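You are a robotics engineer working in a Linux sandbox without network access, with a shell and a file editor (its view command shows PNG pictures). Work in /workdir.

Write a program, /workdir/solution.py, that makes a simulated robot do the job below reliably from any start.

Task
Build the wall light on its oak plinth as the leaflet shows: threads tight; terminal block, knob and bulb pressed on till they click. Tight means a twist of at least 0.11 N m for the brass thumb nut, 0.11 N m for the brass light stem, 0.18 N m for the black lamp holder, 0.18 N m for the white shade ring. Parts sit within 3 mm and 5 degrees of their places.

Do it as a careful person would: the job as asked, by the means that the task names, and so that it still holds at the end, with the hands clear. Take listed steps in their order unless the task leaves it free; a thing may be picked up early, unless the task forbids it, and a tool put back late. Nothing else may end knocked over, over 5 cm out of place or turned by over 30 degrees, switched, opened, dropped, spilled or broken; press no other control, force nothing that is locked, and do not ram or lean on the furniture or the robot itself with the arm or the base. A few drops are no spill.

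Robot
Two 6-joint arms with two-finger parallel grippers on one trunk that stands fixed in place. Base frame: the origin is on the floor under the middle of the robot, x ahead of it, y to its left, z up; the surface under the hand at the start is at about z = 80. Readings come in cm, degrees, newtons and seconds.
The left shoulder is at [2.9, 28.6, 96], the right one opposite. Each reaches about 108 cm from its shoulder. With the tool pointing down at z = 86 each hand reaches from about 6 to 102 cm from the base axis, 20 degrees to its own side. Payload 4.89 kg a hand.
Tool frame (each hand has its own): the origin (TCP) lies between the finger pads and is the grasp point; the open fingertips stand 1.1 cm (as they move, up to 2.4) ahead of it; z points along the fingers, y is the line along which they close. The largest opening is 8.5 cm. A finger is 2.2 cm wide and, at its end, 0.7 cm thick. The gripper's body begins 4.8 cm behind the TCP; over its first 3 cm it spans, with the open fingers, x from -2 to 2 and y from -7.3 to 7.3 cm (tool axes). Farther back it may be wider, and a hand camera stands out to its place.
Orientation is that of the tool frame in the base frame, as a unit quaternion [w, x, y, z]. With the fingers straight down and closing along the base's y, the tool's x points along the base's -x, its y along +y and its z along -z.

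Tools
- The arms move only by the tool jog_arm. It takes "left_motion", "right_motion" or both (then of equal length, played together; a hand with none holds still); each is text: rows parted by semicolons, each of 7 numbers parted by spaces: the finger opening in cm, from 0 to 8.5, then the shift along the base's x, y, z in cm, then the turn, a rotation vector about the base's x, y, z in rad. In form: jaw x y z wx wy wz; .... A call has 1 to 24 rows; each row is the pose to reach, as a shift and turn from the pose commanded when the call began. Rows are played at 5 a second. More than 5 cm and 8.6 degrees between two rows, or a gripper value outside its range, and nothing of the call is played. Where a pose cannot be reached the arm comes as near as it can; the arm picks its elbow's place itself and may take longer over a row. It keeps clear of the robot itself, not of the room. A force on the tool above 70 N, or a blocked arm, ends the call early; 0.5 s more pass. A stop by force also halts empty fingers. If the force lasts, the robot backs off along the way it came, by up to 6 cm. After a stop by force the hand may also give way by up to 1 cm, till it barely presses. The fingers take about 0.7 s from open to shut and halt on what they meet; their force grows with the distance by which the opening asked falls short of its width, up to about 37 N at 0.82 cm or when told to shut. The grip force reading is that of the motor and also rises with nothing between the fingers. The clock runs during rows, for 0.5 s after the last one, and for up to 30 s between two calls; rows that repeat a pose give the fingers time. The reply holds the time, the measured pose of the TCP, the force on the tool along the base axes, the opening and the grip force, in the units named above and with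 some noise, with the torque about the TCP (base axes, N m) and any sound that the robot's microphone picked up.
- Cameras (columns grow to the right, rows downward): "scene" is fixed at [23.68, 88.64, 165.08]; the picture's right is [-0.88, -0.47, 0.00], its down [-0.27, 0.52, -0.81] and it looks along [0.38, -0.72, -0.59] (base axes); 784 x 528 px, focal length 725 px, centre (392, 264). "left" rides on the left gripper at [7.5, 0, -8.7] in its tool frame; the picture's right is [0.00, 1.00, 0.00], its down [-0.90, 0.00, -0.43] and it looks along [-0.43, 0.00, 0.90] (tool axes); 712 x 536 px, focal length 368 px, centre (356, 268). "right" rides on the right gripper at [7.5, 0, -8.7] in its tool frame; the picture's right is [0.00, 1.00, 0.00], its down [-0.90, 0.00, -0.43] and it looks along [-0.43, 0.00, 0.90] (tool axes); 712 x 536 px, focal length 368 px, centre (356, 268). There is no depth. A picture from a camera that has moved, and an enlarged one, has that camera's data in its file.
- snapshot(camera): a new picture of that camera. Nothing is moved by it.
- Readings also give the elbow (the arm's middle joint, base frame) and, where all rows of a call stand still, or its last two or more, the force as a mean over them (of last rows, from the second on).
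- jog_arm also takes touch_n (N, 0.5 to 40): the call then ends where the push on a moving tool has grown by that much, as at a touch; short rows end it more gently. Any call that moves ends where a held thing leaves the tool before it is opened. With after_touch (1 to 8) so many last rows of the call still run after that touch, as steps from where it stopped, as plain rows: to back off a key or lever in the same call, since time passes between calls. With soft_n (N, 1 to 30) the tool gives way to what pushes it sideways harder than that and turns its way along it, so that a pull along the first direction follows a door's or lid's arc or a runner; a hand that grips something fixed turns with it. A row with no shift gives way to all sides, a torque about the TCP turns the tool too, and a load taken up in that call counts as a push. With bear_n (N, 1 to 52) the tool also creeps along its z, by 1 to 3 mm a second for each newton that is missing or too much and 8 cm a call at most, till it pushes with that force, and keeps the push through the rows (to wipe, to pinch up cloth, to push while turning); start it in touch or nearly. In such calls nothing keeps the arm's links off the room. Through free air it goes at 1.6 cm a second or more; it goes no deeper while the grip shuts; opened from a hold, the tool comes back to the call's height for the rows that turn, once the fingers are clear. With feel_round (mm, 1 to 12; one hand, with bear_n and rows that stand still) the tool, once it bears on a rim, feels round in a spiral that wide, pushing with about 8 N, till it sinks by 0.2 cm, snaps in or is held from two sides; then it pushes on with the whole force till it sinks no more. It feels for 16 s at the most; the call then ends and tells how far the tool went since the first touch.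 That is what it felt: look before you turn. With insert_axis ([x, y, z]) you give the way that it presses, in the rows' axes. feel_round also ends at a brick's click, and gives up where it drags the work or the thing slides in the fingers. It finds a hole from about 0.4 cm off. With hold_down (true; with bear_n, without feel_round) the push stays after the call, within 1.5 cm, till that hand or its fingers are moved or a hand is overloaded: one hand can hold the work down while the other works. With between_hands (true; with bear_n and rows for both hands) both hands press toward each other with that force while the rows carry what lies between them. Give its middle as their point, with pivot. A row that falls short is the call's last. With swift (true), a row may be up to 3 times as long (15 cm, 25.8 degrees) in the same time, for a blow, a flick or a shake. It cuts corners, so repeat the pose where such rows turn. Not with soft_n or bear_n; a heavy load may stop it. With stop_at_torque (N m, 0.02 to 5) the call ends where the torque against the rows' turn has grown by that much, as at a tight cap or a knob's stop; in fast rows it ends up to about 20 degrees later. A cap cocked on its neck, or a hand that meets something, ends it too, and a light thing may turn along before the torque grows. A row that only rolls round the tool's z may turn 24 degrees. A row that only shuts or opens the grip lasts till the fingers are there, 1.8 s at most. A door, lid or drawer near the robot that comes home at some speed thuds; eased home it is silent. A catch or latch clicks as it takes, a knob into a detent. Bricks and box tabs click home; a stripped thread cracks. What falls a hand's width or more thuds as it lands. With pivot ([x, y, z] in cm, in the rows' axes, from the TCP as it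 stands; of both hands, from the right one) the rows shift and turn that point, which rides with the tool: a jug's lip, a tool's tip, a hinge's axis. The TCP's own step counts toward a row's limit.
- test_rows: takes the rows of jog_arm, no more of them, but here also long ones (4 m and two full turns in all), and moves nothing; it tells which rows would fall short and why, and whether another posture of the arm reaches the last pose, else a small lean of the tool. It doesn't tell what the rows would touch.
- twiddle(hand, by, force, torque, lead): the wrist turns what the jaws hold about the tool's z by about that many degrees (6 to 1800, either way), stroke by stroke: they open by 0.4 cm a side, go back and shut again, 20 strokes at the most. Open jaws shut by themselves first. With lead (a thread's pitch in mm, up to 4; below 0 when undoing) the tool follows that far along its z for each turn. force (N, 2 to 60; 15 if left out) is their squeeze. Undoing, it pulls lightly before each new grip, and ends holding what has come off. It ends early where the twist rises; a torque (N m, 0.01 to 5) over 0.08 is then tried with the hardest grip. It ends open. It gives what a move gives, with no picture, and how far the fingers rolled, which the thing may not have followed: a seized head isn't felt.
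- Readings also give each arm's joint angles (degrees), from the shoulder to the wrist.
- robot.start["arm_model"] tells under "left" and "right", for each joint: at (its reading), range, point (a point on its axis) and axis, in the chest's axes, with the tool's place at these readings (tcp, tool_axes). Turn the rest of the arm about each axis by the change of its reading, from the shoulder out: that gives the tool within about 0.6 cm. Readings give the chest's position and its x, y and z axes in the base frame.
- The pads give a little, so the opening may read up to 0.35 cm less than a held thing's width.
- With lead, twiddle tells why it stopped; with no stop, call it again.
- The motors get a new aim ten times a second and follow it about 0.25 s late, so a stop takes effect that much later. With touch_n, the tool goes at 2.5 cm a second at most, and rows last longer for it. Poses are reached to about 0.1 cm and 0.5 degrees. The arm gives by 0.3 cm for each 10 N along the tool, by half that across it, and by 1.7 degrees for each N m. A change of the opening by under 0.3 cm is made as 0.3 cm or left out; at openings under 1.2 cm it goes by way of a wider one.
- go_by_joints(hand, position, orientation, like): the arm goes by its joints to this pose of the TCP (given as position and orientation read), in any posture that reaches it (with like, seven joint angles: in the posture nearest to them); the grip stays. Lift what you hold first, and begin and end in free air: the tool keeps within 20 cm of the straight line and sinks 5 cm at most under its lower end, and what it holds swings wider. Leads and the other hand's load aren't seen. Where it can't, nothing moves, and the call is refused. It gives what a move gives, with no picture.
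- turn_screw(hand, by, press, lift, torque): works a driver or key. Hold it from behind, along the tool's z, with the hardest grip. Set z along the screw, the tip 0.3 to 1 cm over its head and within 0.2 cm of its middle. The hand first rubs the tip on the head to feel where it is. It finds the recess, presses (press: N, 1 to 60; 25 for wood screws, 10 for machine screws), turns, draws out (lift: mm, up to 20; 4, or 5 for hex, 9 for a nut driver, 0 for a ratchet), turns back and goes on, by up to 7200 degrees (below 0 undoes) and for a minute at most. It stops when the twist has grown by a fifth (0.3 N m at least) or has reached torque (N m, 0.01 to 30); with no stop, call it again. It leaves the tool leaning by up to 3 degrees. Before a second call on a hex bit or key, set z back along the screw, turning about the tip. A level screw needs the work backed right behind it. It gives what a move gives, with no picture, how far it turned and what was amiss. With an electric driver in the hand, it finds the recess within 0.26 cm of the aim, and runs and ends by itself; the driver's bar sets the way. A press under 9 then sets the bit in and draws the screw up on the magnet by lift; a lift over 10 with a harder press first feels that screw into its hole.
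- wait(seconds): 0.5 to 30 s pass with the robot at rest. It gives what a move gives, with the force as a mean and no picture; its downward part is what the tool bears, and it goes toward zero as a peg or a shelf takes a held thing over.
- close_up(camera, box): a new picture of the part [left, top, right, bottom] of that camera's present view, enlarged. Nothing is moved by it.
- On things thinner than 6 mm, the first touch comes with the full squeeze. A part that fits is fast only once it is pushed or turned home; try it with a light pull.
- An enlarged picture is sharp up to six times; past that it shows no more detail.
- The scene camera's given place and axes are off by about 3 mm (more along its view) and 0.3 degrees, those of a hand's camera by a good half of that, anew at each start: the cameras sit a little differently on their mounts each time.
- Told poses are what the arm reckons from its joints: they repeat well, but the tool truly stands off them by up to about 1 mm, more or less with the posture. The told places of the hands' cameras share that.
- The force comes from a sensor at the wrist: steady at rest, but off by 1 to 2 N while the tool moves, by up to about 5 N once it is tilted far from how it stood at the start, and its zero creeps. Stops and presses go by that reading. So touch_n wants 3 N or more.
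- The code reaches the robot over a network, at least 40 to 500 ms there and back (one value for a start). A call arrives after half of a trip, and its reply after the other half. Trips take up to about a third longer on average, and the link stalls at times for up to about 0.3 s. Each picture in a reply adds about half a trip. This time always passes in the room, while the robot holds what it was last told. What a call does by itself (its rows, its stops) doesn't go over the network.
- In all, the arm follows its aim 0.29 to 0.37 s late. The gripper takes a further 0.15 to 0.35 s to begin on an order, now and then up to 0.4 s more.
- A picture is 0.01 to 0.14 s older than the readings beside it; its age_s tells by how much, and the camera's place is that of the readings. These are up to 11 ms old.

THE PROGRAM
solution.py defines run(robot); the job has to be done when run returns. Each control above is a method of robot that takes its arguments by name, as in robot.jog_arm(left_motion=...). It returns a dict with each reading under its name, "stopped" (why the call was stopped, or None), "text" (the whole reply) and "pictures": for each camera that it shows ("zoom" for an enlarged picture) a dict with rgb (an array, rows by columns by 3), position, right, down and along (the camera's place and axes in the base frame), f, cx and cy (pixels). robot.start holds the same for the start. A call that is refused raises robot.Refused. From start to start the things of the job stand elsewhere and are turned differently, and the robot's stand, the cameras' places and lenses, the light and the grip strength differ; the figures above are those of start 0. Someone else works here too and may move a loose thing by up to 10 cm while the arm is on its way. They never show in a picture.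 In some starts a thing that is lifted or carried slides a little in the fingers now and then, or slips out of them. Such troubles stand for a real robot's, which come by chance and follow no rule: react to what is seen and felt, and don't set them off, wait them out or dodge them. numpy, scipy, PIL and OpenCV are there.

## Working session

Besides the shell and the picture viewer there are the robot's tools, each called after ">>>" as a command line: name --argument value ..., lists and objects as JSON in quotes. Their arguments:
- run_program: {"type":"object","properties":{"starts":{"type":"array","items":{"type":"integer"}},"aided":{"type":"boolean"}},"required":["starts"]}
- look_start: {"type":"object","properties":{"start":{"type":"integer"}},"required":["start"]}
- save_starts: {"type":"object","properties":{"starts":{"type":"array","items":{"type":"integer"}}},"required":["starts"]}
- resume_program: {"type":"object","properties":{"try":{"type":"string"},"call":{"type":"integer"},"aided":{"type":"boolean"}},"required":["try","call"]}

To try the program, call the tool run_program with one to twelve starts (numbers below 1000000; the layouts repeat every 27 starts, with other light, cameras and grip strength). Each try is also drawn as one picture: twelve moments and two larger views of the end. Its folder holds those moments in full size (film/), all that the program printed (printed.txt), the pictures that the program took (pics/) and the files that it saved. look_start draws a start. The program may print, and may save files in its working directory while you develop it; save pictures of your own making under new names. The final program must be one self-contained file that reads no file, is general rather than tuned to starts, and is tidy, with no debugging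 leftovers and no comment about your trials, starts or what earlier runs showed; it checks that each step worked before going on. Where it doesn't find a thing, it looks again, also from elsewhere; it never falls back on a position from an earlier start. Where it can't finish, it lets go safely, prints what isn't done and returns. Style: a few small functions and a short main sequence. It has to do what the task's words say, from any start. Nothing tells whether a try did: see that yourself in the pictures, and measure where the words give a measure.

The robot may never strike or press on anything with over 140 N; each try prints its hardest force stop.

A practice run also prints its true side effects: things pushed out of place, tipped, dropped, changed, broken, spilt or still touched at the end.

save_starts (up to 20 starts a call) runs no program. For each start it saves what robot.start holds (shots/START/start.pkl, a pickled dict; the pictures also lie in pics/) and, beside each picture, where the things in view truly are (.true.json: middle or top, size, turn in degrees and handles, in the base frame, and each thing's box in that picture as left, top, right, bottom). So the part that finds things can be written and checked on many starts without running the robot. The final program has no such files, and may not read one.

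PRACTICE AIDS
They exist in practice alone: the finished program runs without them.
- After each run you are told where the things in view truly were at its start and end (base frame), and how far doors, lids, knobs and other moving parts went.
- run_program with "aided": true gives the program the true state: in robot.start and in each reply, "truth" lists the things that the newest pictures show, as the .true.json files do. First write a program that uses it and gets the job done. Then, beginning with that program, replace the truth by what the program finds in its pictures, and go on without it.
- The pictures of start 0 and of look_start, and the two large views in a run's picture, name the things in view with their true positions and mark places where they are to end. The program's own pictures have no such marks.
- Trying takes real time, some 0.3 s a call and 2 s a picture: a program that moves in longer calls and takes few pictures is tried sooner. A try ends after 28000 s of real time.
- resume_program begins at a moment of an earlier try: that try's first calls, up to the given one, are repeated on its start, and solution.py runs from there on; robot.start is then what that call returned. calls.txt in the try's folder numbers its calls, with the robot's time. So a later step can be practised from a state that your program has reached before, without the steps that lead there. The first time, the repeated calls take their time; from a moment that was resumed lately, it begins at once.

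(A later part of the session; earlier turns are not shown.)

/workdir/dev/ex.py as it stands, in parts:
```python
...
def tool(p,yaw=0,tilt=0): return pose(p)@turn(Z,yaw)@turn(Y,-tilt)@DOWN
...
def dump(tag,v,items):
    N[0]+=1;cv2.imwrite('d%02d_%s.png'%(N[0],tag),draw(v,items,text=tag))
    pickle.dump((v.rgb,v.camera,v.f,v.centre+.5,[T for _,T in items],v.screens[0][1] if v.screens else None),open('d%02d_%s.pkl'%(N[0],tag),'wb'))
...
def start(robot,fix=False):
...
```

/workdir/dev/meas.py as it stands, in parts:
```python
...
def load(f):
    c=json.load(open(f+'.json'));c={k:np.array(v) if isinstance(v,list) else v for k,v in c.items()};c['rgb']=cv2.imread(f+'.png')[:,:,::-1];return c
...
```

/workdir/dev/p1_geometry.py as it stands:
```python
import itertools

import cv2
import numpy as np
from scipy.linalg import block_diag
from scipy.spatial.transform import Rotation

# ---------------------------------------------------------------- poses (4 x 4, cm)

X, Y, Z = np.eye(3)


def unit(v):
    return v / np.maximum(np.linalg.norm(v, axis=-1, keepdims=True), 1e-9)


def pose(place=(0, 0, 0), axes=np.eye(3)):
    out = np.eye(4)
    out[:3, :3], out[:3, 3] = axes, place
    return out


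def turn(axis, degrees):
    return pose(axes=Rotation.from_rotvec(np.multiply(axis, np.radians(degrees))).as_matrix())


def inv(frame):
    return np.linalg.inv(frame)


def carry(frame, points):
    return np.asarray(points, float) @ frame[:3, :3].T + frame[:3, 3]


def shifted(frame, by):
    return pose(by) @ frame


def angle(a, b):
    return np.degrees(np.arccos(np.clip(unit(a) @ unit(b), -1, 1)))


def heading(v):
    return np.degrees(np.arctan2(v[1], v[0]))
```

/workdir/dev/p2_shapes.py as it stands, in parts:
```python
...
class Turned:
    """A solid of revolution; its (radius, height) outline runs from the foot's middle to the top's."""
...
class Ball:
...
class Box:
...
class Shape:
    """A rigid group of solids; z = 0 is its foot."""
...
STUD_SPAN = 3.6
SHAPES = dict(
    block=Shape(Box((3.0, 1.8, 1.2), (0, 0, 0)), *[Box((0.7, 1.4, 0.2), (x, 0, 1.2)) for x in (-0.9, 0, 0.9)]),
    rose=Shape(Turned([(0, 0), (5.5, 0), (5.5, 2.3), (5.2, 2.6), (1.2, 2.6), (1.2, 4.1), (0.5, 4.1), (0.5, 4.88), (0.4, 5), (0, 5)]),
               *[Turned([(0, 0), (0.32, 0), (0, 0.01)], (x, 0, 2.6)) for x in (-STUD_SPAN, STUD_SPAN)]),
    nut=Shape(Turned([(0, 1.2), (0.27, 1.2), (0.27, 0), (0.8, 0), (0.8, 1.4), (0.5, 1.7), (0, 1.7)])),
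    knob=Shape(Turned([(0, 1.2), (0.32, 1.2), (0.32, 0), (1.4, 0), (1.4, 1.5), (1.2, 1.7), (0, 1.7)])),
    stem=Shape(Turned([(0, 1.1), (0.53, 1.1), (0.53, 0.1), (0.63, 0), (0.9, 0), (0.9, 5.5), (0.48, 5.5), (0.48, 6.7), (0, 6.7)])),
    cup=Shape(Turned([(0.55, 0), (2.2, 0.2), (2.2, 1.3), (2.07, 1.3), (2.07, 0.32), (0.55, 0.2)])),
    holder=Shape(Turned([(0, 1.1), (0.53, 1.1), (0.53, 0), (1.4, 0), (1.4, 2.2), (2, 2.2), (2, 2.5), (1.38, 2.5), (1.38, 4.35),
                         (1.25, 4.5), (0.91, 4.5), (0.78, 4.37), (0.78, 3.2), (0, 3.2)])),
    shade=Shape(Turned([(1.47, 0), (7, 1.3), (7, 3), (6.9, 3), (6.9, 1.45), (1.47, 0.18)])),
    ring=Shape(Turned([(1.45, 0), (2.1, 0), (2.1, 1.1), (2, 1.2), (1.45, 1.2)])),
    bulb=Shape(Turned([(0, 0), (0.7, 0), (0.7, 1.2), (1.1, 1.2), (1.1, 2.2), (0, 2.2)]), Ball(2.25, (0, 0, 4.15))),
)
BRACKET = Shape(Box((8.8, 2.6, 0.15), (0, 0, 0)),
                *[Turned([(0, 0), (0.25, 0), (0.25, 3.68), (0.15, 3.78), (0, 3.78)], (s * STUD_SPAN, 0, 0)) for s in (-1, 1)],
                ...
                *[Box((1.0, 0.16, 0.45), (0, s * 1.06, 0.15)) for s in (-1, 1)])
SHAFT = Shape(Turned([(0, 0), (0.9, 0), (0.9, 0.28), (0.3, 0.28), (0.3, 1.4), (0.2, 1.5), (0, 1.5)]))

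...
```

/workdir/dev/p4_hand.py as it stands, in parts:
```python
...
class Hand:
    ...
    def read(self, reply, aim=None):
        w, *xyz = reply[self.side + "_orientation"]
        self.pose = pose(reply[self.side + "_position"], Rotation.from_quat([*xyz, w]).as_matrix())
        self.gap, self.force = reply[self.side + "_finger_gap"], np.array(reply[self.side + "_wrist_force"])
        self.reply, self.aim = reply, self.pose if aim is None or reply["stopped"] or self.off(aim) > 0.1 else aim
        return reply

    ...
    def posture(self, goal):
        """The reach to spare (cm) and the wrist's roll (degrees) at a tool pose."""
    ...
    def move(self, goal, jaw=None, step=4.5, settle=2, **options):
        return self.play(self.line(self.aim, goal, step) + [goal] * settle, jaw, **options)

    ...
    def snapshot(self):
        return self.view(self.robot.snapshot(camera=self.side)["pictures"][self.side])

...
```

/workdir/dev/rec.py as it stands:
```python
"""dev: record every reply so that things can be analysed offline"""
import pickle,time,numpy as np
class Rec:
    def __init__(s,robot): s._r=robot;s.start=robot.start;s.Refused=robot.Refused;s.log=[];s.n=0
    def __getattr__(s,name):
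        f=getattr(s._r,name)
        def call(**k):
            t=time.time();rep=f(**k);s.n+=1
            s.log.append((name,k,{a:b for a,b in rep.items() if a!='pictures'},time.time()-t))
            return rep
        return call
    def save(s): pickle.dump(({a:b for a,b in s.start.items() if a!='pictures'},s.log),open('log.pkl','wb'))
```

View /tmp/ta.png

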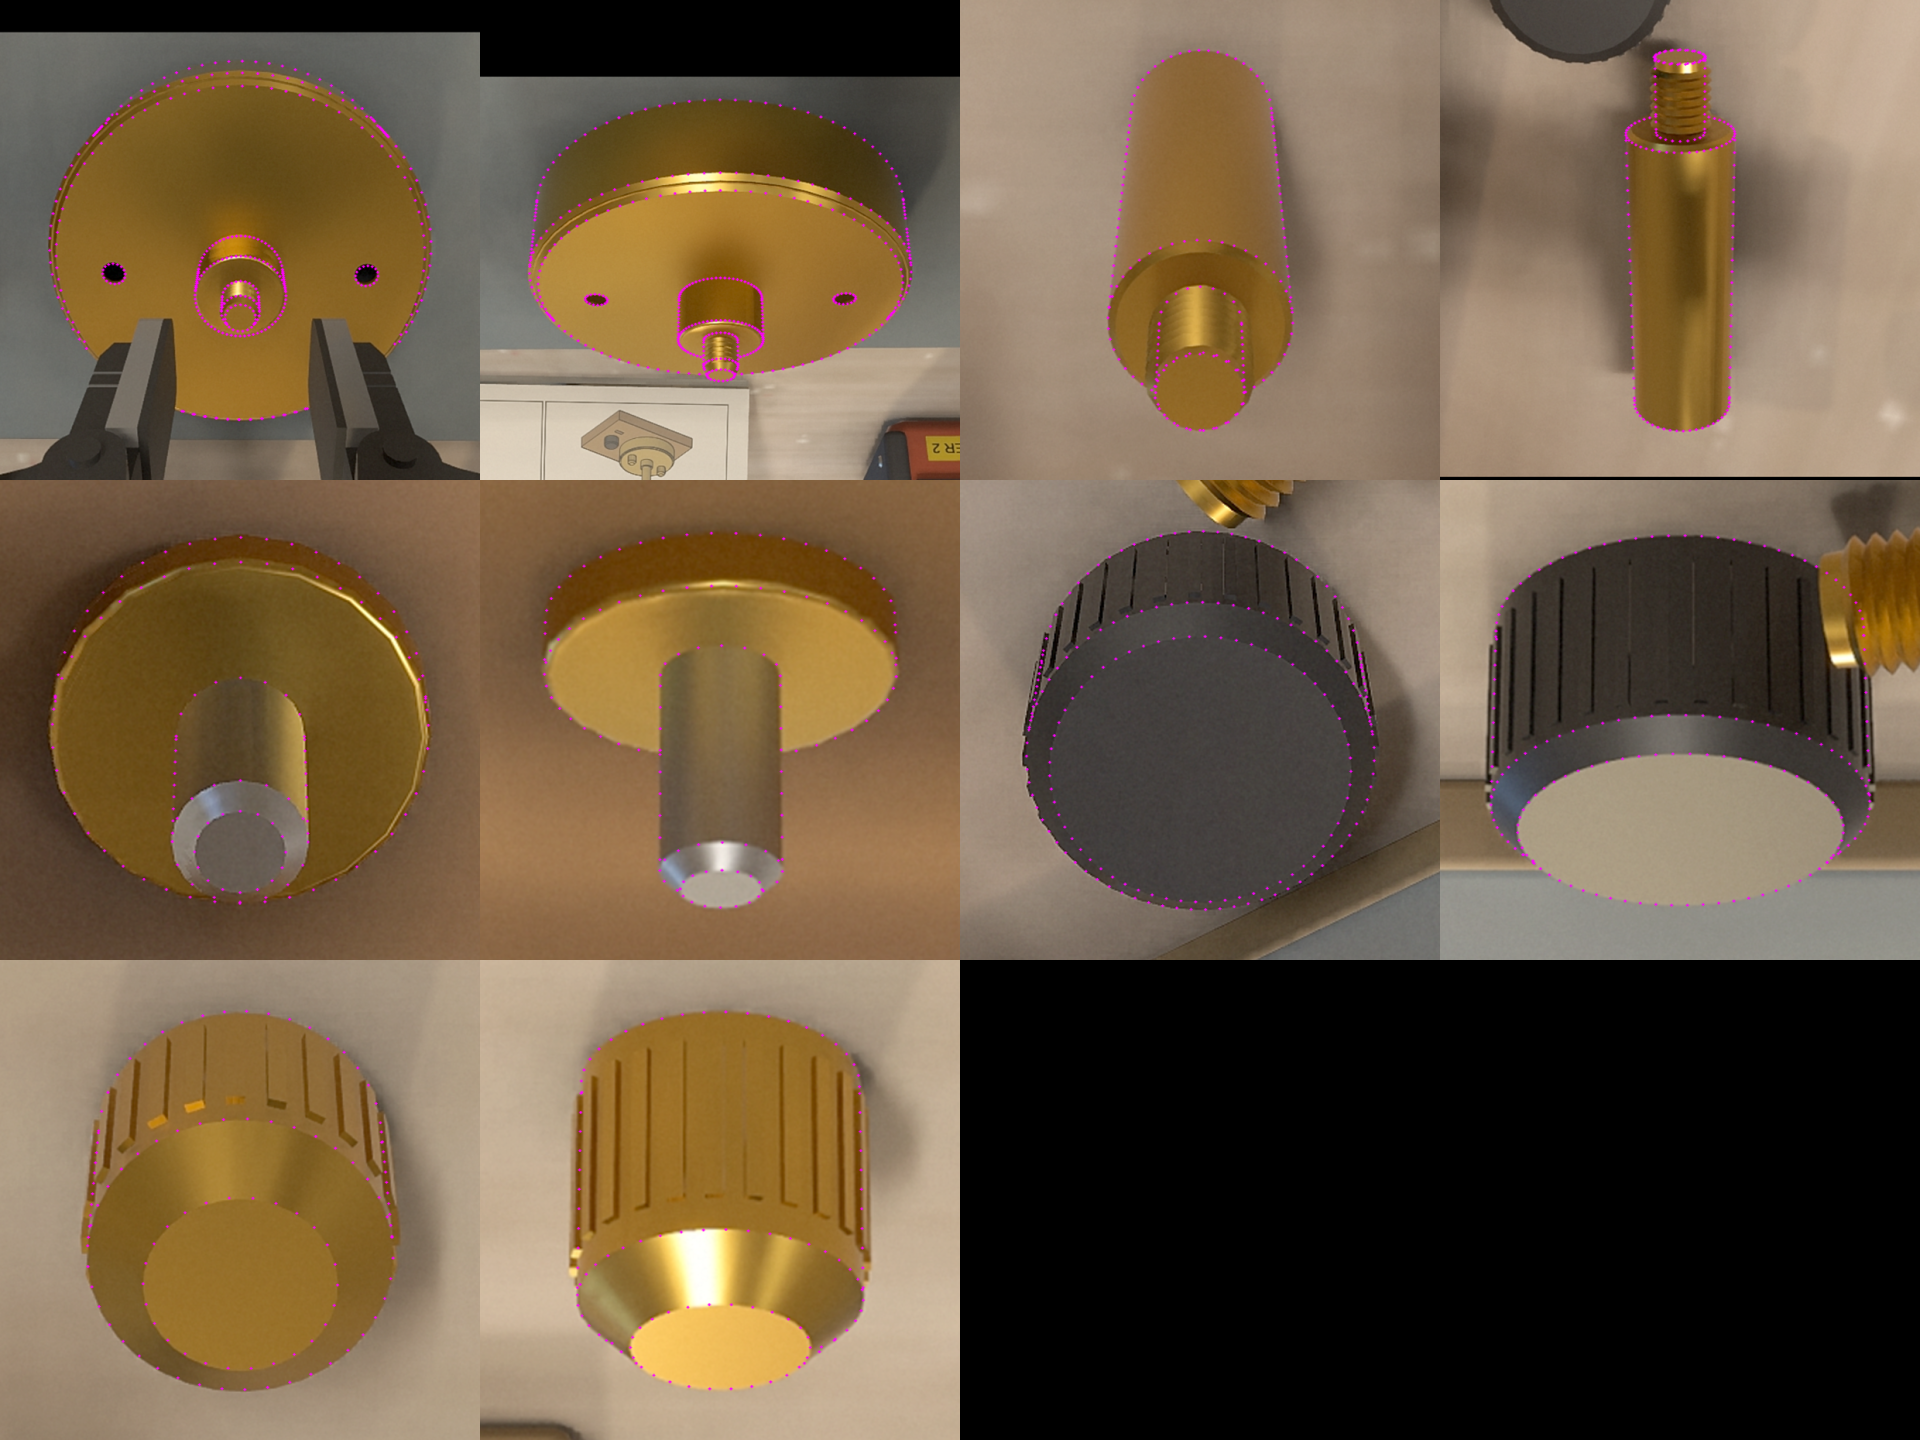

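View /tmp/tb.png

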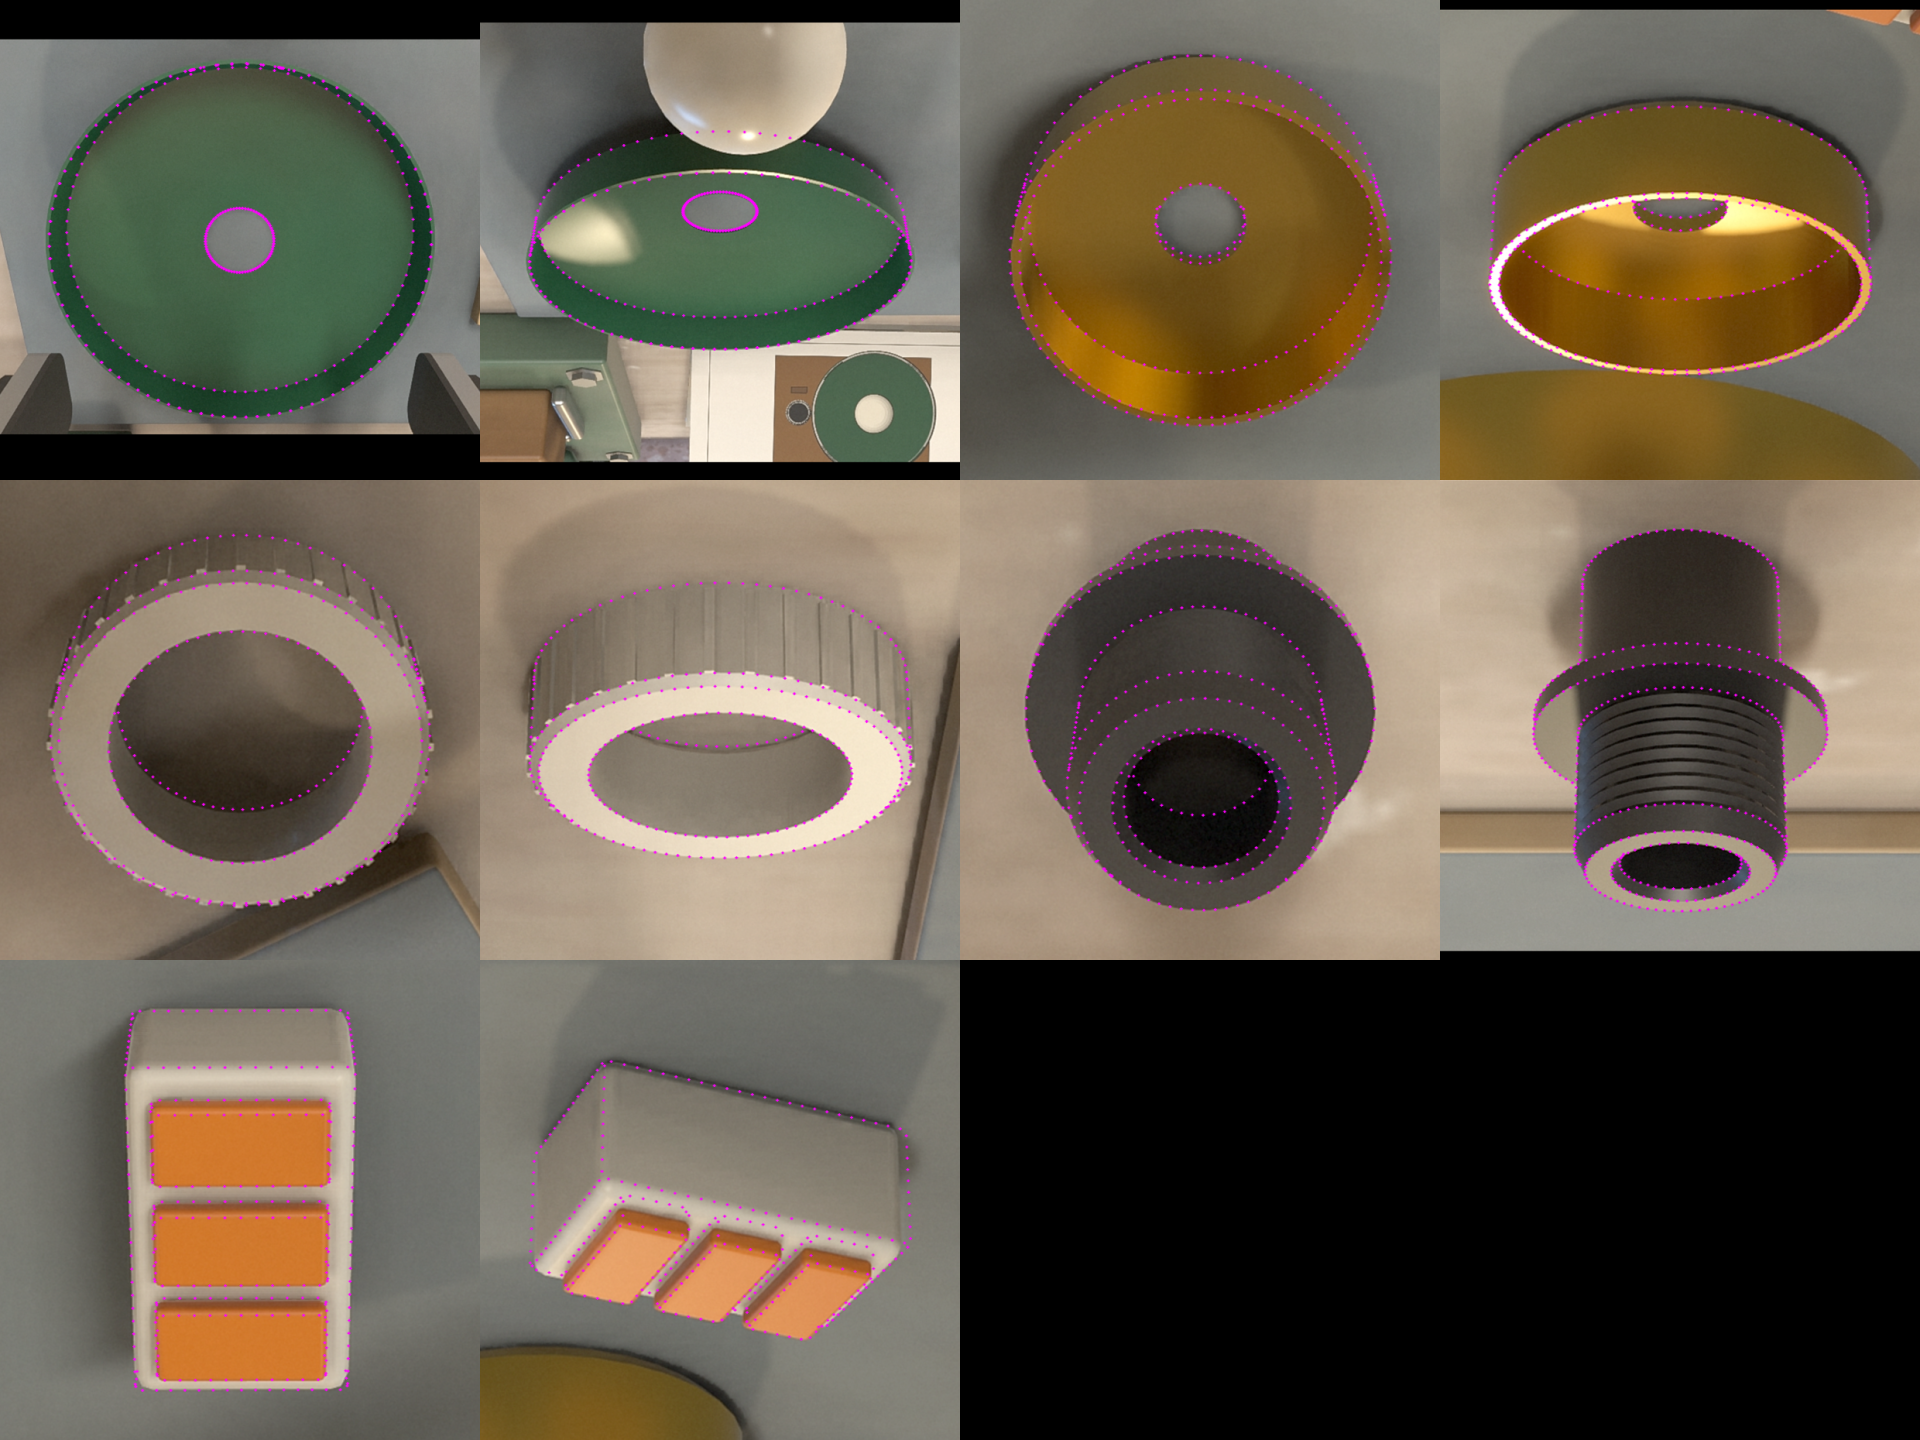

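```bash
cd /workdir/dev; python3 - <<'E'
s=open('p2_shapes.py').read()
a=s.index('SHAPES = dict(');b=s.index('BRACKET =')
s=s[:a]+'''SHAPES = dict(
    block=Shape(Box((2.96, 1.8, 1.22), (0, 0, 0)), *[Box((0.64, 1.4, 0.18), (x, 0, 1.25)) for x in (-0.9, 0, 0.9)]),
    rose=Shape(Turned([(0, 0), (5.5, 0), (5.5, 2.28), (5.2, 2.6), (1.2, 2.6), (1.2, 3.95), (0.48, 3.95), (0.48, 4.75), (0.4, 5), (0, 5)]),
               *[Turned([(0, 0), (0.32, 0), (0, 0.01)], (x, 0, 2.6)) for x in (-STUD_SPAN, STUD_SPAN)]),
    nut=Shape(Turned([(0, 1.2), (0.27, 1.2), (0.27, 0), (0.8, 0), (0.8, 1.4), (0.5, 1.7), (0, 1.7)])),
    knob=Shape(Turned([(0, 1.2), (0.32, 1.2), (0.32, 0), (1.4, 0), (1.4, 1.5), (1.2, 1.7), (0, 1.7)])),
    stem=Shape(Turned([(0, 1.1), (0.53, 1.1), (0.53, 0.1), (0.63, 0), (0.9, 0), (0.9, 5.45), (0.42, 5.45), (0.42, 6.7), (0, 6.7)])),
    cup=Shape(Turned([(0.55, 0), (2.2, 0.2), (2.2, 1.3), (2.09, 1.3), (2.09, 0.3), (0.55, 0.18)])),
    holder=Shape(Turned([(0, 1.1), (0.53, 1.1), (0.53, 0), (1.4, 0), (1.4, 2.2), (2, 2.2), (2, 2.5), (1.4, 2.5), (1.4, 4.2),
                         (1.25, 4.5), (0.91, 4.5), (0.8, 4.37), (0.8, 3.3), (0, 3.3)])),
    shade=Shape(Turned([(1.47, 0), (7.02, 1.38), (7.2, 3), (7.06, 3), (6.9, 1.47), (1.47, 0.08)])),
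    ring=Shape(Turned([(1.45, 0), (2.1, 0), (2.1, 1.1), (2, 1.2), (1.45, 1.2)])),
    bulb=Shape(Turned([(0, 0), (0.7, 0), (0.7, 1.2), (1.1, 1.2), (1.1, 2.2), (0, 2.2)]), Ball(2.25, (0, 0, 4.15))),
)
'''+s[b:]
s=s.replace("(0.9, 0), (0.9, 0.28), (0.3, 0.28)","(0.88, 0), (0.88, 0.3), (0.3, 0.3)")
open('p2_shapes.py','w').write(s)
E
python3 - <<'E'
from ex import *
import json
class H(Hand):
    def __init__(s,sign): s.sign=sign
L,R=H(1),H(-1)
for c in([76,42,128],[76,12,128],[52,22,128]):
    for d in(-3,3):
        g=tool(c,140,-25)@pose([-7.5,d,8.7]);print(g[:3,3].round(1),np.round(L.posture(g),1))
P=json.load(open('plinths.json'));print(P)
for n in range(27):
    s=pickle.load(open('../shots/%d/start.pkl'%n,'rb'))
    if n<9: print(n,s['chest position'],s['left_position'],s['right_position'],s['left_joint angles'][-1],np.round(s['arm_model']['left']['joints'][0]['point'],1) if 'joints' in s['arm_model']['left'] else '')
print(json.dumps(s['arm_model']['left'])[:1500])
E
cat > ../solution.py <<'E'
import sys;sys.path.insert(0,'/workdir/dev')
from ex import *
def run(robot):
    print(time.ctime())
    robot=Rec(robot);L,R=start(robot);out=[]
    for h in(R,L): h.move(tool([45,42*h.sign,116],0,0),settle=0)
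    for h in(L,R):
        for x,y in((52,22),(76,12),(76,42)):
            for d in(-3,3):
                h.move(tool([x,y*h.sign,128],140*h.sign,-25)@pose([-7.5,d,8.7]),0 if h is R and 0 else None,settle=2)
                v=h.snapshot();out.append((v.rgb,v.camera,v.f,v.centre+.5,h.pose,h.gap))
        h.move(tool([45,42*h.sign,116],0,0),settle=0)
    pickle.dump(out,open('survey.pkl','wb'));robot.save();print(time.ctime())
E
```

```text
[ 75.5  46.3 116.9] [  16.1 -120. ]
[ 71.7  41.7 116.9] [  19.7 -123. ]
[ 75.5  16.3 116.9] [  15.  -147.8]
[ 71.7  11.7 116.9] [  16.8 -152.3]
[ 51.5  26.3 116.9] [  33.7 -136.2]
[ 47.7  21.7 116.9] [  35.2 -143.3]
{'0': [81.0, -10.0], '1': [81.0, -5.0], '2': [81.0, 0.0], '3': [86.0, 5.0], '4': [81.0, -10.0], '5': [81.0, 5.0], '6': [86.0, 5.0], '7': [76.0, -10.0], '8': [86.0, -10.0], '9': [86.0, 10.0], '10': [81.0, 0.0], '11': [81.0, 10.0], '12': [81.0, -10.0], '13': [81.0, 5.0], '14': [86.0, -5.0], '15': [81.0, 10.0], '16': [76.0, 0.0], '17': [86.0, 5.0], '18': [86.0, 0.0], '20': [81.0, -5.0], '21': [76.0, 5.0], '22': [86.0, 5.0], '23': [81.0, 0.0], '24': [81.0, 0.0], '25': [86.0, 5.0], '26': [81.0, 0.0]}
0 [-0.01, -0.01, 96.01] [57.74, 16.23, 110.73] [60.93, -36.13, 107.72] 13.1 
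1 [0.0, -0.01, 96.01] [53.78, 15.73, 112.11] [49.87, -25.63, 115.62] 14.5 
2 [0.0, -0.0, 95.99] [52.8, 18.78, 110.55] [54.51, -26.68, 109.72] 11.5 
3 [-0.0, 0.01, 96.02] [56.85, 22.29, 113.01] [58.8, -28.97, 106.18] 6.9 
4 [0.01, 0.0, 96.02] [55.55, 7.36, 106.74] [62.65, -32.82, 105.66] 22.1 
5 [-0.01, 0.01, 95.99] [56.24, 20.21, 106.42] [53.88, -15.39, 112.76] 9.3 
6 [-0.0, -0.01, 96.0] [59.04, 21.06, 108.68] [57.32, -24.98, 114.03] 7.9 
7 [-0.0, -0.01, 95.99] [54.14, 14.56, 107.01] [59.44, -44.89, 108.66] 15.7 
8 [0.0, 0.01, 96.01] [58.22, 16.08, 105.91] [54.23, -41.36, 111.81] 13.1 
{"at": [-0.13, 11.39, 0.0, 85.16, 96.48, 89.95, -0.24], "range": [[-170.0, 170.0], [-95.0, 112.0], [0.0, 0.0], [2.0, 164.0], [-66.0, 273.0], [-170.0, 170.0], [-175.0, 175.0]], "point": [[6.0, 42.0, 0.0], [6.03, 28.2, 0.0], [6.03, 28.2, 0.0], [14.4, 41.32, 41.66], [53.34, 41.4, 37.19], [53.37, 28.7, 37.19], [63.36, 28.72, 27.18]], "axis": [[0.0, 0.0, -1.0], [-0.0022, 1.0, 0.0], [0.0, 0.0, 0.0], [-0.0022, 1.0, 0.0], [0.0022, -1.0, 0.0], [1.0, 0.0022, -0.0013], [0.0013, 0.001, 1.0]], "slides": [false, false, false, false, false, false, false], "tcp": [63.34, 28.7, 12.97], "tool_axes": [[-1.0, 0.002, 0.0013], [0.002, 1.0, -0.001], [-0.0013, -0.001, -1.0]]}
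```

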